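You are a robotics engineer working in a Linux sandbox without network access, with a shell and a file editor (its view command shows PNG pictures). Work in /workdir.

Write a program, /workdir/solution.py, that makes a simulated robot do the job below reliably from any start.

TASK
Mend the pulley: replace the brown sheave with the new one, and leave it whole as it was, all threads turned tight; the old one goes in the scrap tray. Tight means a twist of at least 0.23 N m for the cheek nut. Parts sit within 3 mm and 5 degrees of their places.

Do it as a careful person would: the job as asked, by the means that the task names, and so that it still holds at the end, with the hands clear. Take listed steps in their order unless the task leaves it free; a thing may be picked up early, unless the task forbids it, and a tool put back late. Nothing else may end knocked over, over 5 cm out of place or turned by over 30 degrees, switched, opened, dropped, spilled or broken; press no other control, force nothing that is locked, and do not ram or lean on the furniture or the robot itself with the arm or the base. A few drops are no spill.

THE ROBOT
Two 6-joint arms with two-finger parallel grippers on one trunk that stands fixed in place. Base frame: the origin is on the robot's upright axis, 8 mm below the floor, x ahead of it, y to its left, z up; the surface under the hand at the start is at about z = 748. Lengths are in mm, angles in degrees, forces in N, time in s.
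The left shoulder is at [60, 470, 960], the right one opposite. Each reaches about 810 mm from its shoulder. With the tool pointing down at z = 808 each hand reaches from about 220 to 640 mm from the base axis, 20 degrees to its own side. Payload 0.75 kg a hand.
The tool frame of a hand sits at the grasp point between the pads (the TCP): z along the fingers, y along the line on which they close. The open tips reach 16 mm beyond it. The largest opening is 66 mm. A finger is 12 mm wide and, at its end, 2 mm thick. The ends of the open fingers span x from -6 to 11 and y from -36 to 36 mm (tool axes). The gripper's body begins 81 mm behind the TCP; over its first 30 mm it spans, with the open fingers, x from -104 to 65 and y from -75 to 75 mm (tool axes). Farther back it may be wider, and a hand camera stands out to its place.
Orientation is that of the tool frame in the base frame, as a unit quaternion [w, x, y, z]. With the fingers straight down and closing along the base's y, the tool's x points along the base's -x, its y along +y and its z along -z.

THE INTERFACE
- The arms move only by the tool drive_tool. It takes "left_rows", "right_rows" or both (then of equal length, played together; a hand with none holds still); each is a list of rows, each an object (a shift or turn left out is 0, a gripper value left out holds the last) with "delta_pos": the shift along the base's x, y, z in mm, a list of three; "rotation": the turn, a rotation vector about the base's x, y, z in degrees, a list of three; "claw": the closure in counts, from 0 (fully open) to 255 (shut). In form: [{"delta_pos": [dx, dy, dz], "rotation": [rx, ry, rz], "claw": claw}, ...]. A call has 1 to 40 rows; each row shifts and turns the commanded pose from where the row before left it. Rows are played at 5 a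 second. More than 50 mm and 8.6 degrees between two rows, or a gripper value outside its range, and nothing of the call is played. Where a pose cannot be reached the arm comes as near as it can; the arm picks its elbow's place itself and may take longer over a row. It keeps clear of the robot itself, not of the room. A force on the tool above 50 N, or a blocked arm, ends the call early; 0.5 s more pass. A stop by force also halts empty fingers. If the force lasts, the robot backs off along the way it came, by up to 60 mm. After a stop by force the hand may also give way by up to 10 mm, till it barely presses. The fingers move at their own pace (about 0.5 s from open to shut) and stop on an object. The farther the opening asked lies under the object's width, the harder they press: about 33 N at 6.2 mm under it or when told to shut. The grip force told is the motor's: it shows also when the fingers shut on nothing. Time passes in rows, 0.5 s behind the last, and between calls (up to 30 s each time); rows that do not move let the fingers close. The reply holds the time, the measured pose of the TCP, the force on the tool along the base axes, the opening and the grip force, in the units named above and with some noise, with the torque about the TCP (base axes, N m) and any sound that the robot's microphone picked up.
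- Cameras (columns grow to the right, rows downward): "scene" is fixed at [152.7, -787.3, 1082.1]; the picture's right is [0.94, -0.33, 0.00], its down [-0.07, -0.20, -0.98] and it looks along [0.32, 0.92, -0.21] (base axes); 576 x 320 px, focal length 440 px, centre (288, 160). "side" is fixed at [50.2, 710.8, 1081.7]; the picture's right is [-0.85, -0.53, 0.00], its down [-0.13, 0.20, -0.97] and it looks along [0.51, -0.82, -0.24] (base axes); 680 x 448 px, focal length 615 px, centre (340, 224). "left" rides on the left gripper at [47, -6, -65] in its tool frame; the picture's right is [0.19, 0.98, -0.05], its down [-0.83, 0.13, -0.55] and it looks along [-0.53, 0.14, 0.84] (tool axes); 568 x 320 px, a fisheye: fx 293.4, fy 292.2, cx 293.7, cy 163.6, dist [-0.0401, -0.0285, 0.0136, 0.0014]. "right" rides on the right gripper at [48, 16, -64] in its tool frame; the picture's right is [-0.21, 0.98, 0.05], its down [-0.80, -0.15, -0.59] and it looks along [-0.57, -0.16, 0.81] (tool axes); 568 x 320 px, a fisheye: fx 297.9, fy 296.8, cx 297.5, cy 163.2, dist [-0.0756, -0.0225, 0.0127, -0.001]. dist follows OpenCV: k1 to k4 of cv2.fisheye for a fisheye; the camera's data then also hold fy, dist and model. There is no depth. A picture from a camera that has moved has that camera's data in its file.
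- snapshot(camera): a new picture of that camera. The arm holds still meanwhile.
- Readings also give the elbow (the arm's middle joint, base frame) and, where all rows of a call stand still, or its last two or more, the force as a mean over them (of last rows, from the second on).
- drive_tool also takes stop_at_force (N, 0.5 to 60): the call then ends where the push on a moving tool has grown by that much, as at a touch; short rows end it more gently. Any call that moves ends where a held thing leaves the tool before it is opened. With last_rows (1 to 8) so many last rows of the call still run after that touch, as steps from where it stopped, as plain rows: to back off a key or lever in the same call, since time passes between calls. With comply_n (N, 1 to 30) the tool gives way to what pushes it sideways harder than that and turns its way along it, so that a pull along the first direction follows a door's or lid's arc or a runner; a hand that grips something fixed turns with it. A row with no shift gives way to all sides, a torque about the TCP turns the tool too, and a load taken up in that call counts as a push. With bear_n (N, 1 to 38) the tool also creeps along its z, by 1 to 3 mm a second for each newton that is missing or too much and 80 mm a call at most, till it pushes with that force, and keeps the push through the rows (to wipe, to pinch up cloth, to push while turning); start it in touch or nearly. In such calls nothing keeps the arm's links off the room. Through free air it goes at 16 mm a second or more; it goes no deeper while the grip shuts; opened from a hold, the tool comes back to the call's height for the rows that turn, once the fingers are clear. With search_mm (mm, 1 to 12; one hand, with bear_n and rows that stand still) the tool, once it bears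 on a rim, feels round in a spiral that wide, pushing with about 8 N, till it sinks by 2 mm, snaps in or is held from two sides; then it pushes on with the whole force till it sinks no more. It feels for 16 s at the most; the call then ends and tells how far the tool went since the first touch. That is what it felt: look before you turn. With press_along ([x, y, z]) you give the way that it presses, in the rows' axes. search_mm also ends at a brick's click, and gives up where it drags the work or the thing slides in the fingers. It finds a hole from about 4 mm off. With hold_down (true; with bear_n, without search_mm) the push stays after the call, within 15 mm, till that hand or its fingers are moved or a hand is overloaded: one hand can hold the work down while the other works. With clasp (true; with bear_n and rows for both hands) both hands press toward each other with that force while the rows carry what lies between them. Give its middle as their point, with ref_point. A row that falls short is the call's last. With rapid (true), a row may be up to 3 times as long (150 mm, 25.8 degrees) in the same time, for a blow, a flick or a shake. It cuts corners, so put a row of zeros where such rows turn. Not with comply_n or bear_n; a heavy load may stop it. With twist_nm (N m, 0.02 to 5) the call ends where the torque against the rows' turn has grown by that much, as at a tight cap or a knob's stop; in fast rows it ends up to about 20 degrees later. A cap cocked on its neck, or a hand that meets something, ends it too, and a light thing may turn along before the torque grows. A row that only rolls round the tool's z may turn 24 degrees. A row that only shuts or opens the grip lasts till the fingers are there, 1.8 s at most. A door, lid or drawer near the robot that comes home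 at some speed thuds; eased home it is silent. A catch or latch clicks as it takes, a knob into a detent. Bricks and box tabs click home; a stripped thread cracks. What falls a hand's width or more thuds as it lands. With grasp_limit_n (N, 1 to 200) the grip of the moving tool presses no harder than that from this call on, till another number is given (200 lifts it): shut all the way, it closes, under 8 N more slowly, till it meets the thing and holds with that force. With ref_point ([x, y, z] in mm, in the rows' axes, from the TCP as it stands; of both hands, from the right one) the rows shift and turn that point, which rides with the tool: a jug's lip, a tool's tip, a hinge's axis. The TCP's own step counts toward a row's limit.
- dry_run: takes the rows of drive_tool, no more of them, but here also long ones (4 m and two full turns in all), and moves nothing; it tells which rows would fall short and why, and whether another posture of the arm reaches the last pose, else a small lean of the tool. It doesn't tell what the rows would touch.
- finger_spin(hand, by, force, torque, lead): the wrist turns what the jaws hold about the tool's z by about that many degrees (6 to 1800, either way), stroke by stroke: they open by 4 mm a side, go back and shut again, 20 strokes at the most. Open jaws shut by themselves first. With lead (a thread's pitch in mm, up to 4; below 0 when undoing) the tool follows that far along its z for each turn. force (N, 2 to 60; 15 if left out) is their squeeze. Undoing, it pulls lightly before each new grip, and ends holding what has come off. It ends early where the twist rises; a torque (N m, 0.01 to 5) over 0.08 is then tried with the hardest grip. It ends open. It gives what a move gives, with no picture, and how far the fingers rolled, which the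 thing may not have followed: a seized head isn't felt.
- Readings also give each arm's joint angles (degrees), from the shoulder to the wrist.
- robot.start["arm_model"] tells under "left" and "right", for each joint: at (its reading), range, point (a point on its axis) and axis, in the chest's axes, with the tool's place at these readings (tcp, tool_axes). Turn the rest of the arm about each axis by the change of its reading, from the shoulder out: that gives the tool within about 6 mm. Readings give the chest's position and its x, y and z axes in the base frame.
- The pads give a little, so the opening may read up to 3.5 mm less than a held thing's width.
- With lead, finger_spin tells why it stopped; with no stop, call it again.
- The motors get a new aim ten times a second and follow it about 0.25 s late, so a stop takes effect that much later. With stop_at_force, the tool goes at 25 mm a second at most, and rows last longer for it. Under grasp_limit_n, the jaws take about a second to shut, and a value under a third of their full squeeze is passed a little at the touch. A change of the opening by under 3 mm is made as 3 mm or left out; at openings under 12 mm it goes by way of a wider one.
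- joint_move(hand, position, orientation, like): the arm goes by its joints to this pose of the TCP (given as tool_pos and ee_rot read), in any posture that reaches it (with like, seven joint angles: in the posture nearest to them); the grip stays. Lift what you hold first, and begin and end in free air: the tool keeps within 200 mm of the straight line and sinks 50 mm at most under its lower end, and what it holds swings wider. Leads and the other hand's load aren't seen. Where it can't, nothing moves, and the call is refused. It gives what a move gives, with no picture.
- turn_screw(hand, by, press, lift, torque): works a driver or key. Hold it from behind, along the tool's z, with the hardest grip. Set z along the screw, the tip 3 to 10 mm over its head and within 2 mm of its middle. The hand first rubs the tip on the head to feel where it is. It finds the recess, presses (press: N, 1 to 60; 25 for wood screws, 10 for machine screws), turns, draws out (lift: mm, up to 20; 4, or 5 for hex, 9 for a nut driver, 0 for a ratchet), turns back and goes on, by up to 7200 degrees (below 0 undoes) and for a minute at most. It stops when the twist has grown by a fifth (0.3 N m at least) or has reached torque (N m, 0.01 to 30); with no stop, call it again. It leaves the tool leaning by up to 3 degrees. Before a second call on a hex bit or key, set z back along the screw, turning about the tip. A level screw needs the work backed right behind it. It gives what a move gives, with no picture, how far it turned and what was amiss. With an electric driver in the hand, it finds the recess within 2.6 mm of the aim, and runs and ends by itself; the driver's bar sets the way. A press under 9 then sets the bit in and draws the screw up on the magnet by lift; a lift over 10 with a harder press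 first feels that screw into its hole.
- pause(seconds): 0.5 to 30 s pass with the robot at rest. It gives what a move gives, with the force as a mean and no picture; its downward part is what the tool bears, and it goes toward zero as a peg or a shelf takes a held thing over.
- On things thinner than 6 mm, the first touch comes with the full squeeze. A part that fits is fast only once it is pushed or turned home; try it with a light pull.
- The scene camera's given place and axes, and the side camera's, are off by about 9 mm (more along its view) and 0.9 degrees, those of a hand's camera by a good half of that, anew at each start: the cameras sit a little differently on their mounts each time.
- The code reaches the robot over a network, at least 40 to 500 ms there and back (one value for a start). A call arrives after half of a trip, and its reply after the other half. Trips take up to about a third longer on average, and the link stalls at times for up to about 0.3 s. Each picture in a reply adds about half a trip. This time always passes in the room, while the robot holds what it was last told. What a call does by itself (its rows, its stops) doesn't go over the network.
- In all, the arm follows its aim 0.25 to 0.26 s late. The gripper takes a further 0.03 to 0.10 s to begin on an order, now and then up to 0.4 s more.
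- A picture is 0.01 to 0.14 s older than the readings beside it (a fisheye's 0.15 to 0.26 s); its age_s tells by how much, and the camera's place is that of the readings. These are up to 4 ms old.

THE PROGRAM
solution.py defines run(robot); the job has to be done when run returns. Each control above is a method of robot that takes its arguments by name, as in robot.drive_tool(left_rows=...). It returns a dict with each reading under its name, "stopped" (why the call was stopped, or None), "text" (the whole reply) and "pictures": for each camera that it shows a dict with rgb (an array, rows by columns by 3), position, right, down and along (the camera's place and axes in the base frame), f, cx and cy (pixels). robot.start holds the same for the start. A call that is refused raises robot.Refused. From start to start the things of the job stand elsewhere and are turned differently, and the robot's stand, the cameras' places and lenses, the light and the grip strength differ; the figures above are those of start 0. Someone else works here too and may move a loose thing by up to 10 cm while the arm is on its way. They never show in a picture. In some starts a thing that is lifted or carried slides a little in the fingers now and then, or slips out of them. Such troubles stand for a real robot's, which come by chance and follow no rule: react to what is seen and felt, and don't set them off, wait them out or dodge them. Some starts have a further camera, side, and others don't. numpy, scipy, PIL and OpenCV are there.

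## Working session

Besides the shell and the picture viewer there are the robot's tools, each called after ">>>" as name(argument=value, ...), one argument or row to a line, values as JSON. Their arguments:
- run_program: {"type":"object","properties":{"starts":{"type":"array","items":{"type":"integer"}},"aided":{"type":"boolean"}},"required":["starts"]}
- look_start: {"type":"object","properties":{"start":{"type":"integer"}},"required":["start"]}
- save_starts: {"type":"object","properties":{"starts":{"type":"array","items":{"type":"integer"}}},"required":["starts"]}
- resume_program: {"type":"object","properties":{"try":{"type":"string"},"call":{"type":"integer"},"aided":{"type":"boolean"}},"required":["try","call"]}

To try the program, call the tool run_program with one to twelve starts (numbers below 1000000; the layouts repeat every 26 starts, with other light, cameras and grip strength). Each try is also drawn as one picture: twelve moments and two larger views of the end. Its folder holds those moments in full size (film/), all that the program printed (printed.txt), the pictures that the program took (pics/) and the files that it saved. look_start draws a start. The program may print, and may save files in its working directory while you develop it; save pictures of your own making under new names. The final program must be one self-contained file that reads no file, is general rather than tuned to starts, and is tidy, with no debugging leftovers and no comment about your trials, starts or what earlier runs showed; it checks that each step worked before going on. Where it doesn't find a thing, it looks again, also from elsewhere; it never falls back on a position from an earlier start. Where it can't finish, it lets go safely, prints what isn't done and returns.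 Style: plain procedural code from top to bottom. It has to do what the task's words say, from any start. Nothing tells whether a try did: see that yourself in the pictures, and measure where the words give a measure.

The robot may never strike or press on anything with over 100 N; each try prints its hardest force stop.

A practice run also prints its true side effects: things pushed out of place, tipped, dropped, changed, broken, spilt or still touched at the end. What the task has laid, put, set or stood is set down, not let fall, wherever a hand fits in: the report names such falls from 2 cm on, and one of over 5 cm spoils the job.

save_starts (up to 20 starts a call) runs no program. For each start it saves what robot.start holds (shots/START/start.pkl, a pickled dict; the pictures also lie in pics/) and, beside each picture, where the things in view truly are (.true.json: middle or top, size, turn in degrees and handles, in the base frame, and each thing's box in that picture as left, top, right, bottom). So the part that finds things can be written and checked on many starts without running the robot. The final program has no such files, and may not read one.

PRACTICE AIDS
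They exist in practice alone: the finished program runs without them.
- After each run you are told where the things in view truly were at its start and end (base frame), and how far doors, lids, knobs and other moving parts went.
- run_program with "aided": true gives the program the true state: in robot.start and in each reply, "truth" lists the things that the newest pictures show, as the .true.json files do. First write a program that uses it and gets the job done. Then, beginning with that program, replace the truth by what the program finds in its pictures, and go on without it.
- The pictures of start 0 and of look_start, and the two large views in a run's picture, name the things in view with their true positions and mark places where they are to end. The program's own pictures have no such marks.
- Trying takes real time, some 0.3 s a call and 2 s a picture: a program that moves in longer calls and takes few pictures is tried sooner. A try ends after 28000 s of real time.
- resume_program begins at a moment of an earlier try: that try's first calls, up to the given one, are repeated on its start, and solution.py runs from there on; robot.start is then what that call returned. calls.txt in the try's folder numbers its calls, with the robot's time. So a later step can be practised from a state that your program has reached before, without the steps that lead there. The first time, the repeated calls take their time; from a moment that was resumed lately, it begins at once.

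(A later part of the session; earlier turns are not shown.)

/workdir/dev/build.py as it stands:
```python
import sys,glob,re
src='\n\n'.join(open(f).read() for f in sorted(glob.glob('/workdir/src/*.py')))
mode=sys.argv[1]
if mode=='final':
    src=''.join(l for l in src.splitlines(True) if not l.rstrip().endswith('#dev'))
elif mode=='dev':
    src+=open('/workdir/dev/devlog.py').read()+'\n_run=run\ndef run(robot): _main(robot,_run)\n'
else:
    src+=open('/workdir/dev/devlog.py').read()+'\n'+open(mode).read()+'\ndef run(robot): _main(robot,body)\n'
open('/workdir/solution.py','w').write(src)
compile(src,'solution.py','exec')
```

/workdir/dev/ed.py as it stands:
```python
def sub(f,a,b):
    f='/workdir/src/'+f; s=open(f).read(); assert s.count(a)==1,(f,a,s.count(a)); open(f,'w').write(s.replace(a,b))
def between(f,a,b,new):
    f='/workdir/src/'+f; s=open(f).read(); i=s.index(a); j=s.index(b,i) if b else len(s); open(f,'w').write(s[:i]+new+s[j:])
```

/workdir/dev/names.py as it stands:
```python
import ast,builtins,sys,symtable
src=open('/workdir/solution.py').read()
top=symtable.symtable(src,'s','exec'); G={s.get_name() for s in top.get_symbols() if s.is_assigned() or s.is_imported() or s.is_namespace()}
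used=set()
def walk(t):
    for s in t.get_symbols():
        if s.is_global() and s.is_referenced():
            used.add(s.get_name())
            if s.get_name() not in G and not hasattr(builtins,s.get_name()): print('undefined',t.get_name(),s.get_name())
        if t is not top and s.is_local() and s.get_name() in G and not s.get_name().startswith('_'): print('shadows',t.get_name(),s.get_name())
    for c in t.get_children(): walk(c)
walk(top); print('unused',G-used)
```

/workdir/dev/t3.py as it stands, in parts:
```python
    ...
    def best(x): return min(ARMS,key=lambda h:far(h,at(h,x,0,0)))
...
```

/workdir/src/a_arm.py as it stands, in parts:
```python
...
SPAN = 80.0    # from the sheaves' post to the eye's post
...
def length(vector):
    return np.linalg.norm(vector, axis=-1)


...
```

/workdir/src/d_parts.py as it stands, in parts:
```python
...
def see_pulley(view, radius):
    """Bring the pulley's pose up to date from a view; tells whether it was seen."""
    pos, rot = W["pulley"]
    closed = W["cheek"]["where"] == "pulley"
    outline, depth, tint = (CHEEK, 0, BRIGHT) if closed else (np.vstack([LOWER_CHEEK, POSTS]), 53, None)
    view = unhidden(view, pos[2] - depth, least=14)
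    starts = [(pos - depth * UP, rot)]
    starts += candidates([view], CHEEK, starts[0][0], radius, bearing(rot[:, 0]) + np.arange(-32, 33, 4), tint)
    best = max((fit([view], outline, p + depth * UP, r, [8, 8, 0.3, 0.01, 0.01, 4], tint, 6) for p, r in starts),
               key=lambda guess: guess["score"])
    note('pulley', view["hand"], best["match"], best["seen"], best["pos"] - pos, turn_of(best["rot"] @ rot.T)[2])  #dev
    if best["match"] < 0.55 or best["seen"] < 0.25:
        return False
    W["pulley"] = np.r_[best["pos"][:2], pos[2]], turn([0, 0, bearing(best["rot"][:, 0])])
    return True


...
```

>>> resume_program(
  try="030_start412",
  call=881,
  aided=true,
)

```text
start 412: the program ran to its end; ended at 2490 s after 447 calls; force stops 0; side effects: none; picture: runs/035_start412/film.png
truly, at the start (base frame, mm): new sheave middle [350.0, 348.0, 761.0], turned 73.0 degrees; divider disc middle [512.0, 185.0, 795.0], turned -84.0 degrees; black sheave middle [512.0, 185.0, 809.0], turned -84.0 degrees; lifting eye middle [524.0, 76.0, 795.0], turned -84.0 degrees; upper cheek middle [516.0, 153.0, 827.0], turned -84.0 degrees; cheek nut middle [512.0, 185.0, 828.0], turned -84.0 degrees; cheek nut middle [521.0, 105.0, 828.0], turned -84.0 degrees; brown sheave middle [512.0, 185.0, 781.0], turned -84.0 degrees; pulley scrap top [546.0, -125.0, 755.0], turned -97.0 degrees; pulley spanner middle [435.0, -135.0, 764.0], turned -90.0 degrees; pulley parts board middle [505.0, -135.0, 751.0], turned -90.0 degrees; scrap tray middle [546.0, -125.0, 766.0], turned -97.0 degrees; pulley frame middle [516.0, 153.0, 801.0], turned -84.0 degrees; pulley jig middle [517.0, 136.0, 756.0], turned -84.0 degrees; pulley parts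 board middle [456.0, 404.0, 750.0], turned -85.0 degrees
truly, at the end (base frame, mm): new sheave middle [362.0, 339.0, 761.0], turned 73.0 degrees; divider disc middle [545.0, 144.0, 775.0], turned 108.0 degrees; black sheave middle [446.0, 344.0, 761.0], turned -73.0 degrees; lifting eye middle [550.0, 35.0, 795.0], turned -81.0 degrees; upper cheek middle [394.0, 187.0, 749.0], turned -76.0 degrees; cheek nut middle [505.0, 399.0, 755.0], turned -154.0 degrees; cheek nut middle [536.0, 308.0, 755.0], turned 19.0 degrees; brown sheave middle [544.0, 144.0, 789.0], turned 39.0 degrees; pulley scrap top [546.0, -128.0, 755.0], turned -98.0 degrees; pulley frame middle [545.0, 112.0, 801.0], turned -90.0 degrees; pulley jig middle [545.0, 94.0, 756.0], turned -90.0 degrees; pulley spanner middle [435.0, -138.0, 764.0], turned -90.0 degrees; scrap tray middle [546.0, -128.0, 766.0], turned -98.0 degrees; leaflet middle [795.0, 183.0, 875.0], turned -88.0 degrees; pulley parts board middle [505.0, -138.0, 751.0], turned -90.0 degrees; pulley parts board middle [469.0, 394.0, 750.0], turned -85.0 degrees
(0.0, '/workdir/runs/030_start412') [('nut by the eye', 'bench'), ('nut over the sheaves', 'bench'), ('upper cheek', 'bench'), ('upper sheave', 'bench'), ('divider', 'bench'), ('lower sheave', 'pulley'), ('new sheave', 'bench')]
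The divider is not where it should be; searching for it.
recovered
```

```bash
cd /workdir && cp dev/final_v2.py solution.py; grep -E 'hunt|take|put|seated|!!' runs/035_start412/out.txt | cut -c1-150 | head -60
```

```text
[21] take divider left [ 2.4 -0.9 6.7] 65.9 lean 6.0 roll -16.9
[37] take divider left [-0.3 -0.2 -1.2] 54.4 lean 6.0 roll -63.6
[63] put divider pulley -9.1 -9.1 0.48 1907.8
[88] put divider pulley -5.59 -5.59 0.65 1940.9
[115] put divider pulley -5.53 -5.53 0.55 1976.4
[124] put divider bench 6.44 6.44 0.49 1994.3
[140] take divider left [-0.4 0.2 -0.5] 54.8 lean 6.0 roll 4.1
[171] put divider pulley -6.23 -6.23 0.48 2068.1
[197] put divider pulley -6.85 -6.85 0.37 2102.5
[225] put divider pulley -5.37 -5.37 1.34 2139.8
[234] put divider bench 6.19 6.19 0.87 2157.7
[250] take divider left [-0.8 -0.3 -0.7] 54.4 lean 6.0 roll -2.1
[279] put divider pulley -6.83 -6.83 0.67 2226.4
[311] put divider pulley -6.08 -6.08 0.15 2269.4
[335] put divider pulley -5.88 -5.88 0.96 2301.0
[344] put divider bench 6.22 6.22 0.83 2318.7
[358] take divider left [ 0.3 0.4 -0.5] 54.8 lean 6.0 roll -3.0
[388] put divider pulley -2.35 -2.35 0.55 2386.1
[391] seated divider 0.31 0.78 [ -1.1 0.2 -12.1]
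[393] seated divider 0.32 0.77 [ 0.1 -1. -11.7]
[395] seated divider 0.52 0.81 [ -1.2 0.5 -12.6]
[399] hunt divider 0.77 [428.61 237.49 762.53]
[416] take divider left [ 0. -0.4 0.9] 54.8 lean 0.47 roll 64.2
[444] put divider pulley -0.2 -0.2 1.01 2483.3
[447] seated divider 0.66 0.68 [-0.5 -0.2 0.9]
```

```bash
cd /workdir && grep -E 'take|put|seated|!!|hold' runs/032_start409/out.txt | cut -c1-150 | head -70
```

```text
[3] seated divider 0.6 0.8 [ 0.1 0.1 -4.3]
[5] seated divider 0.56 0.76 [ 2. 0.6 -7.7]
[7] seated divider 0.7 0.78 [ 2.6 0.3 -8.3]
[121] take divider right [-0.6 -0. -1.1] 54.7 lean 9.57 roll 21.3
[124] hold divider 0.71 0.8 [-0.24 0.24 0.95] [-0.21 -0.28 -0. ] 54.7
[154] hold divider 0.73 0.81 [ 0.01 -0.04 -0.1 ] [ 0.27 2.72 -0.01] 54.6
[154] put divider pulley 2.18 2.18 2.3 1358.2
[157] seated divider 0.37 0.69 [-0.3 1.1 6.5]
[159] seated divider 0.42 0.77 [ -0.8 0.1 -10.5]
[161] seated divider 0.34 0.76 [-0.7 0. 11.1]
[190] take divider right [ 0.3 0.5 -0.2] 54.7 lean 5.85 roll 71.9
[193] hold divider 0.64 0.86 [ 0.42 -0.7 0.36] [ 1.37 0.83 -0.01] 54.7
[224] hold divider 0.71 0.85 [0.72 0. 1.01] [ 1.09 3.17 -0.02] 54.7
[224] put divider pulley -1.18 -1.18 3.3 1448.9
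[227] seated divider 0.42 0.77 [-0.8 0.9 -9.7]
[229] seated divider 0.4 0.77 [ -0.3 0. -13.1]
[231] seated divider 0.32 0.8 [-0.6 0.9 -6.8]
[249] take divider right [0.3 0.1 0. ] 54.9 lean 7.6 roll 0.5
[252] hold divider 0.75 0.86 [ 0.23 -0.45 0.85] [ 0.58 0.25 -0. ] 54.9
[278] hold divider 0.72 0.86 [ 0.42 0.07 -0.35] [ 0.27 2.74 -0.01] 54.9
[278] put divider pulley -6.04 -6.04 2.51 1513.6
[280] hold divider 0.72 0.86 [-0.05 -0.05 0.45] [ 0.14 2.19 -0. ] 54.9
[301] hold divider 0.71 0.85 [ 0.26 -0.03 -0.64] [ 0.18 -0.72 0. ] 54.9
[301] put divider pulley -5.5 -5.5 1.21 1533.9
[303] hold divider 0.7 0.86 [-0.05 -0.04 0.17] [-0.01 0.22 -0. ] 54.9
[324] hold divider 0.73 0.85 [-0.11 0.02 0.15] [ 0.16 0.19 -0. ] 54.9
[324] put divider pulley -6.14 -6.14 0.44 1554.4
[327] hold divider 0.9 0.86 [ 0.35 0.07 -0.78] [-0.15 1.37 0. ] 54.7
[336] put divider bench -0.5 -0.5 0.38 1569.3
[353] take divider right [-0.6 -0.2 -0.9] 54.5 lean 3.0 roll 2.5
[356] hold divider 0.73 0.86 [-0.62 -0.29 -0.09] [-0.18 -1.38 -0. ] 54.5
[378] hold divider 0.76 0.86 [ 0.88 0.02 -0.67] [-0. 0.34 -0. ] 54.5
[378] put divider pulley -5.9 -5.9 0.38 1613.2
[380] hold divider 0.69 0.86 [-0.72 -0.2 0.49] [ 0.37 -0.38 0. ] 54.5
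[401] hold divider 0.71 0.84 [ 0.16 -0.02 0.08] [ 0.1 0.61 -0. ] 54.5
[401] put divider pulley -5.44 -5.44 0.74 1633.9
[403] hold divider 0.72 0.86 [ 0.09 0.01 -0.07] [-0.15 -0.07 -0. ] 54.5
[424] hold divider 0.7 0.86 [ 0.48 0.18 -0.56] [-0.23 -0.31 -0. ] 54.5
[424] put divider pulley -5.73 -5.73 0.61 1654.2
[427] hold divider 0.94 0.86 [-0.11 -0.01 0.23] [-0.14 0.1 -0. ] 54.5
[435] put divider bench -0.46 -0.46 0.61 1668.3
[455] take divider right [-0.4 -0.3 -1.2] 54.5 lean 6.0 roll 1.8
[458] hold divider 0.76 0.86 [ 0.01 -0.26 0.22] [-0.29 -0.9 -0. ] 54.5
[481] hold divider 0.73 0.86 [ 0.26 -0.03 -0.51] [ 0.01 -0.36 0. ] 54.5
[481] put divider pulley -6.01 -6.01 0.53 1716.1
[483] hold divider 0.76 0.86 [-0.21 0.03 0.42] [-0.09 0.28 0. ] 54.5
[504] hold divider 0.72 0.86 [ 0.11 -0.01 -0.25] [ 0.06 0.03 -0. ] 54.5
[504] put divider pulley -6.4 -6.4 0.31 1736.5
[506] hold divider 0.76 0.86 [-0.07 -0.01 0.17] [-0.09 -0.05 0. ] 54.5
[528] hold divider 0.72 0.86 [ 0.16 -0.01 -0.33] [ 0.1 -0.18 -0. ] 54.5
[528] put divider pulley -6.63 -6.63 0.17 1757.9
[531] hold divider 0.88 0.86 [-0.12 -0.04 0.16] [-0.02 -0.03 -0. ] 54.5
[540] put divider bench -0.29 -0.29 0.45 1773.1
[555] take divider right [0.6 0.3 0.3] 54.7 lean 3.0 roll -4.2
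[558] hold divider 0.72 0.86 [-0.01 -0.28 0.23] [-0.37 -0.65 0. ] 54.7
[581] hold divider 0.72 0.86 [-0.13 -0.03 -0.01] [0.56 0.09 0. ] 54.7
[581] put divider pulley -7.22 -7.22 0.72 1815.6
[583] hold divider 0.71 0.88 [ 0.35 -0.01 -0.5 ] [-0.44 -0.8 -0. ] 54.7
[604] hold divider 0.73 0.86 [-0.21 0.03 0.34] [ 0.3 0.57 -0. ] 54.7
[604] put divider pulley -5.63 -5.63 0.91 1836.3
[606] hold divider 0.7 0.86 [-0.19 -0.16 0.26] [-0.14 0. -0. ] 54.7
[628] hold divider 0.7 0.86 [ 0.2 0.13 -0.32] [ 0.1 -0.15 0. ] 54.7
[628] put divider pulley -5.16 -5.16 0.43 1858.1
[631] hold divider 0.93 0.89 [ 0.44 0.02 -1.43] [-0.43 -1.48 -0. ] 54.5
[639] put divider bench -0.39 -0.39 0.39 1872.2
[659] take divider right [ 0.1 0.1 -0.8] 54.9 lean 6.0 roll 38.5
[662] hold divider 0.78 0.86 [ 0.12 -0.28 0.06] [-0.09 -0.64 -0. ] 54.9
[688] hold divider 0.66 0.84 [-1.24 0.36 -0.11] [0.01 1.62 0. ] 54.9
[688] put divider pulley -7.03 -7.03 1.67 1927.2
[691] hold divider 0.45 0.97 [ 2.45 -0.18 -8.54] [-0.64 -0.29 0. ] 54.9
```

```bash
cd /workdir && cat > dev/tr.py <<'EOF'
import pickle,sys,numpy as np
L=pickle.load(open(f'/workdir/runs/{sys.argv[1]}/log.pkl','rb')); last={}
for i,l in enumerate(L):
    for t in l[2].get('truth') or []:
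        if any(n in t['name'] for n in sys.argv[2:]) and 'centre' in t:
            c=np.array(t['centre'])
            if t['name'] not in last or np.linalg.norm(c-last[t['name']])>4:
                last[t['name']]=c; print(i,t['name'],c.astype(int),t.get('tilt'))
EOF
python3 dev/tr.py 030_start412 brown jig | head; grep -E 'take div|DROP|put div' runs/030_start412/out.txt | tail -8 | cut -c1-120; echo; python3 dev/tr.py 035_start412 jig | head -20; echo; python3 dev/tr.py 032_start409 brown black divider frame | head -24; sed -n '/^\[9\]/,/^\[121\]/p' runs/032_start409/out.txt | tail -14 | cut -c1-130
```

```text
0 brown sheave [512 185 781] 0
0 pulley jig [517 136 756] 0
76 brown sheave [516 183 784] 6
76 pulley jig [521 135 756] 0
159 brown sheave [518 185 781] 0
419 brown sheave [542 146 781] 0
419 pulley jig [541  97 756] 0
421 brown sheave [546 143 781] 0
421 pulley jig [544  94 756] 0
457 brown sheave [547 143 854] 0
[747] put divider pulley -5.89 -5.89 3.45 1574.0
[748] DROP divider bench 2 11
[778] take divider left [ 3. -1.3 6.9] 65.9 lean 6.0 roll -6.6
[796] take divider left [ 3.1 -0.8 6.8] 65.9 lean 6.0 roll -3.1
[820] take divider left [ 2.9 -0.7 7. ] 65.9 lean 6.0 roll -2.9
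[839] take divider left [ 2.8 -1.1 7.3] 65.9 lean 6.0 roll -2.0
[857] take divider left [ 3.7 -0.7 6.9] 65.9 lean 6.0 roll 0.9
[877] take divider left [ 2.9 -0.6 6.9] 65.9 lean 6.0 roll -2.8

12 pulley jig [545  94 756] 0

0 divider disc [ 488 -107  758] 50
0 black sheave [281 -73 746] 0
0 brown sheave [417 -90 778] 5
0 pulley frame [ 423 -122  798] 5
122 divider disc [ 488 -107  856] 49
123 divider disc [ 415 -122  850] 1
125 divider disc [ 414 -123  838] 1
127 divider disc [ 413 -122  832] 1
129 divider disc [ 413 -123  826] 1
131 divider disc [ 414 -123  820] 1
135 divider disc [ 415 -123  816] 2
136 divider disc [ 411 -125  808] 2
137 divider disc [ 413 -124  804] 2
139 divider disc [ 414 -124  797] 2
140 pulley frame [ 427 -119  798] 8
141 brown sheave [418 -86 779] 4
144 divider disc [ 413 -122  793] 2
146 pulley frame [ 423 -118  797] 3
150 divider disc [ 411 -119  791] 2
150 brown sheave [417 -79 779] 3
150 pulley frame [ 426 -111  798] 3
151 pulley frame [ 427 -107  798] 4
152 brown sheave [416 -74 779] 3
155 divider disc [ 394 -134  767] 11Exception ignored on flushing sys.stdout:
BrokenPipeError: [Errno 32] Broken pipe
```

```bash
cd /workdir && awk -F'[][]' '$2>=380 && $2<=490' runs/030_start412/out.txt | grep -v truth | cut -c1-140 | head -50; python3 dev/tr.py 030_start412 divider | awk '$1>=380 && $1<=460' | head -24; echo; python3 dev/tr.py 030_start409 frame jig brown | head
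```

```text
[380] part divider left 6 0.83 1.0 [ 0.2 -1.4 -2.4] [ 0.04 -0.27] 0.83 0.0 5.43
[380] spot divider [419.76 445.12 751.67] 12.73 0.0
[382] part divider left 25 0.83 1.0 [-0.2 0.6 0.2] [ 0.02 -0.26] 0.83 0.0 5.59
[385] part divider left 10 0.95 1.0 [ 0.3 -0.4 -0.2] [ 0.01 -0.27] 0.95 0.0 5.35
[391] take divider left [ 0.4 -0.2 0.6] 54.4 lean 3.22 roll -51.2
[394] hold divider 0.9 0.86 [ 1.89 0.2 -2.09] [-0.12 -2.28 -0. ] 54.4
[400] sink [3.3 0.3 6.6] 3.0
[400] put divider bench 6.65 6.65 0.84 960.3
[403] part divider left 15 0.94 1.0 [-1.9 -0.2 2.1] [-0. -0.] 0.92 3.19 8.76
[405] pulley left 0.81 0.59 [ 0.48 0.45 -0.17] -0.12
[407] part divider left 25 0.9 1.0 [-0. 0.1 0.2] [-0. -0.] 0.92 1.61 8.92
[410] part divider left 10 0.86 1.0 [ 0.3 -0. -0.3] [-0. -0.] 0.86 2.2 8.62
[416] take divider left [ 0.5 -0.5 1.3] 54.4 lean 0.0 roll -0.4
[417] !! drive_tool {'stopped': 'stopped in row 2 (left hand): the held thing left the tool; the commanded pose is now the measured one'}
[418] DROP divider pulley 6 8
[423] pulley left 0.53 0.54 [ 0.51 -10.72 0.01] -16.31
[423] seated divider 0.13 0.78 [ -0. -0.3 -11.8]
[425] pulley left 0.46 0.55 [ 1.49 -3.91 -0.02] -15.38
[425] seated divider 0.21 0.68 [0. 1. 3.6]
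[427] pulley left 0.53 0.49 [ 1.19 -4.69 -0.01] -15.12
[427] seated divider 0.22 0.76 [ 0.3 0.4 10.8]
[429] hunt divider 0.61 [538. 172.2 823.3]
[431] part divider left 12 0.51 0.91 [ 5.8 -10.8 -1.6] [-0.1 0.02] 0.51 0.0 67.02
[433] part divider left 12 0.38 0.93 [0.8 6.8 4.1] [-0.09 0.02] 0.38 0.0 72.73
[433] hunt divider 0.61 [548.72 143.39 796.51]
[435] part divider left 12 0.64 1.0 [ 0.9 -0.1 -0.3] [-0.01 -0.01] 0.64 0.0 41.55
[437] part divider left 6 0.69 0.91 [ 0.2 0.1 -0.3] [ 0.02 -0. ] 0.69 0.0 41.29
[439] pulley left 0.56 0.46 [ -0.21 -15.73 -0. ] -15.29
[441] part divider left 25 0.69 0.88 [0.3 0.2 0.7] [0.06 0.01] 0.69 0.0 42.04
[444] part divider left 10 0.59 0.88 [-0.6 -0.4 0.4] [-0.01 -0.02] 0.59 0.0 42.41
[446] pulley left 0.62 0.33 [ -0.43 -21.03 0.01] 0.3
[449] part divider left 25 0.64 0.82 [-1.3 0.6 1.7] [ 0.06 -0.02] 0.64 0.0 43.74
[452] part divider left 10 0.71 0.74 [ 0.7 -0.6 -1.5] [-0.01 0.01] 0.71 0.0 42.29
[456] take divider left [-0.5 -0. -0.5] 54.4 lean 8.45 roll 19.9
[459] hold divider 0.77 0.84 [ 0.22 -0.03 -0.31] [ 0.65 -1.59 0.01] 54.4
[480] sink [-2.4 0.5 6.5] 3.0
[481] wiggle 1.0 [-2.5 0.5 6.6]
[482] wiggle 1.8 [-2.3 0.3 6.6]
[483] wiggle 2.6 [-2.1 0.2 6.4]
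[484] wiggle 3.5 [-1.9 0.2 6.4]
[485] wiggle 5.0 [-1.8 -0.2 6.3]
[486] wiggle 2.0 [-2. -0.1 6.2]
[487] wiggle 3.5 [-1.3 -0.5 6.1]
[488] hold divider 0.39 0.86 [4.15 0.9 2.12] [-0.25 -8.01 -0.02] 54.4
[488] put divider pulley 6.1 6.1 0.76 1121.1
392 divider disc [479 265 861] 14
393 divider disc [417 445 772] 1
395 divider disc [413 445 762] 1
396 divider disc [414 444 757] 1
399 divider disc [418 445 755] 0
417 divider disc [416 437 755] 0

0 brown sheave [416 -91 775] 0
0 pulley frame [ 423 -122  795] 0
0 pulley jig [ 427 -139  750] 0
495 brown sheave [419 -88 779] 7
495 pulley frame [ 425 -120  798] 7
```

```bash
cd /workdir && cat > dev/h4.py <<'EOF'
import glob,re,numpy as np,collections
rows=[]
for f in sorted(glob.glob('/workdir/runs/02[123]_*/out.txt')+glob.glob('/workdir/runs/03*/out.txt')):
    for l in open(f):
        m=re.match(r'\[(\d+)\] pulley \w+ (\S+) (\S+) \[(.*)\] (\S+)',l)
        if m:
            d=np.array(m[4].split(),float); rows.append((f.split('/')[3],int(m[1]),float(m[2]),float(m[3]),np.hypot(*d[:2]),abs(float(m[5]))))
ok=[r for r in rows if r[2]>=.55 and r[3]>=.25]
small=np.array([r[2] for r in ok if r[4]<4 and r[5]<3]); print(len(rows),len(ok),len(small),np.percentile(small,[0,1,5,25,50]))
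big=[r for r in ok if r[4]>=6 or r[5]>=5]
c=collections.defaultdict(list)
for r in big: c[r[0]].append('%d:%.2f/%.2f/%.0f/%.0f'%r[1:])
for k,v in c.items(): print(k,len(v),' '.join(v[:7]))
EOF
python3 dev/h4.py | cut -c1-220 | head -30
```

```text
2212 2042 1989 [0.55   0.6288 0.71   0.78   0.84  ]
021_start101 11 348:0.71/0.93/14/1 350:0.57/1.00/9/0 360:0.81/0.34/11/2 908:0.56/0.95/4/6 957:0.71/0.53/5/6 971:0.92/1.00/9/11 1048:0.63/0.93/5/20
021_start127 13 966:0.81/0.88/25/4 1047:0.81/0.95/8/6 1049:0.58/1.00/7/3 1051:0.86/0.96/8/3 1053:0.58/1.00/7/3 1055:0.87/0.97/7/3 1057:0.58/1.00/8/3
030_start1015 4 120:0.79/0.88/22/1 297:0.80/1.00/23/39 318:0.58/0.97/4/16 378:0.56/0.64/137/11
030_start410 5 990:0.68/0.29/18/4 999:0.60/0.49/98/15 1048:0.57/0.47/29/0 1128:0.57/0.68/110/8 1212:0.60/0.82/42/13
030_start412 4 439:0.56/0.46/16/15 446:0.62/0.33/21/0 562:0.55/0.49/8/0 588:0.72/0.85/35/10
032_start409 9 107:0.62/0.57/30/0 169:0.57/0.59/22/9 178:0.72/0.47/73/2 239:0.60/0.36/29/7 343:0.57/0.68/19/16 545:0.56/0.55/27/4 646:0.68/0.98/83/19
```

```bash
cd /workdir && cat > /tmp/e4.py <<'EOF'
import sys; sys.path.insert(0,'dev')
from ed import *
sub('d_parts.py','''    if best["match"] < 0.55 or best["seen"] < 0.25:
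''','''    shift = length(best["pos"] - pos) + SPAN * length(best["rot"][:, 0] - rot[:, 0])
    if best["match"] < np.interp(shift, (4, 14), (0.55, 0.67)) or best["seen"] < 0.25:
''')
sub('d_parts.py','''    """Bring the pulley's pose up to date from a view; tells whether it was seen."""''','''    """Bring the pulley's pose up to date from a view; tells whether it was seen. A long shift needs a good match."""''')
EOF
python3 /tmp/e4.py && python3 dev/build.py dev && python3 dev/names.py | grep -v shadows; rm -rf dev/src_bak12; cp -r src dev/src_bak12; df -h /workdir | tail -1
```

```text
unused set()
/dev/vda        252G   22G   60G  27% /
```

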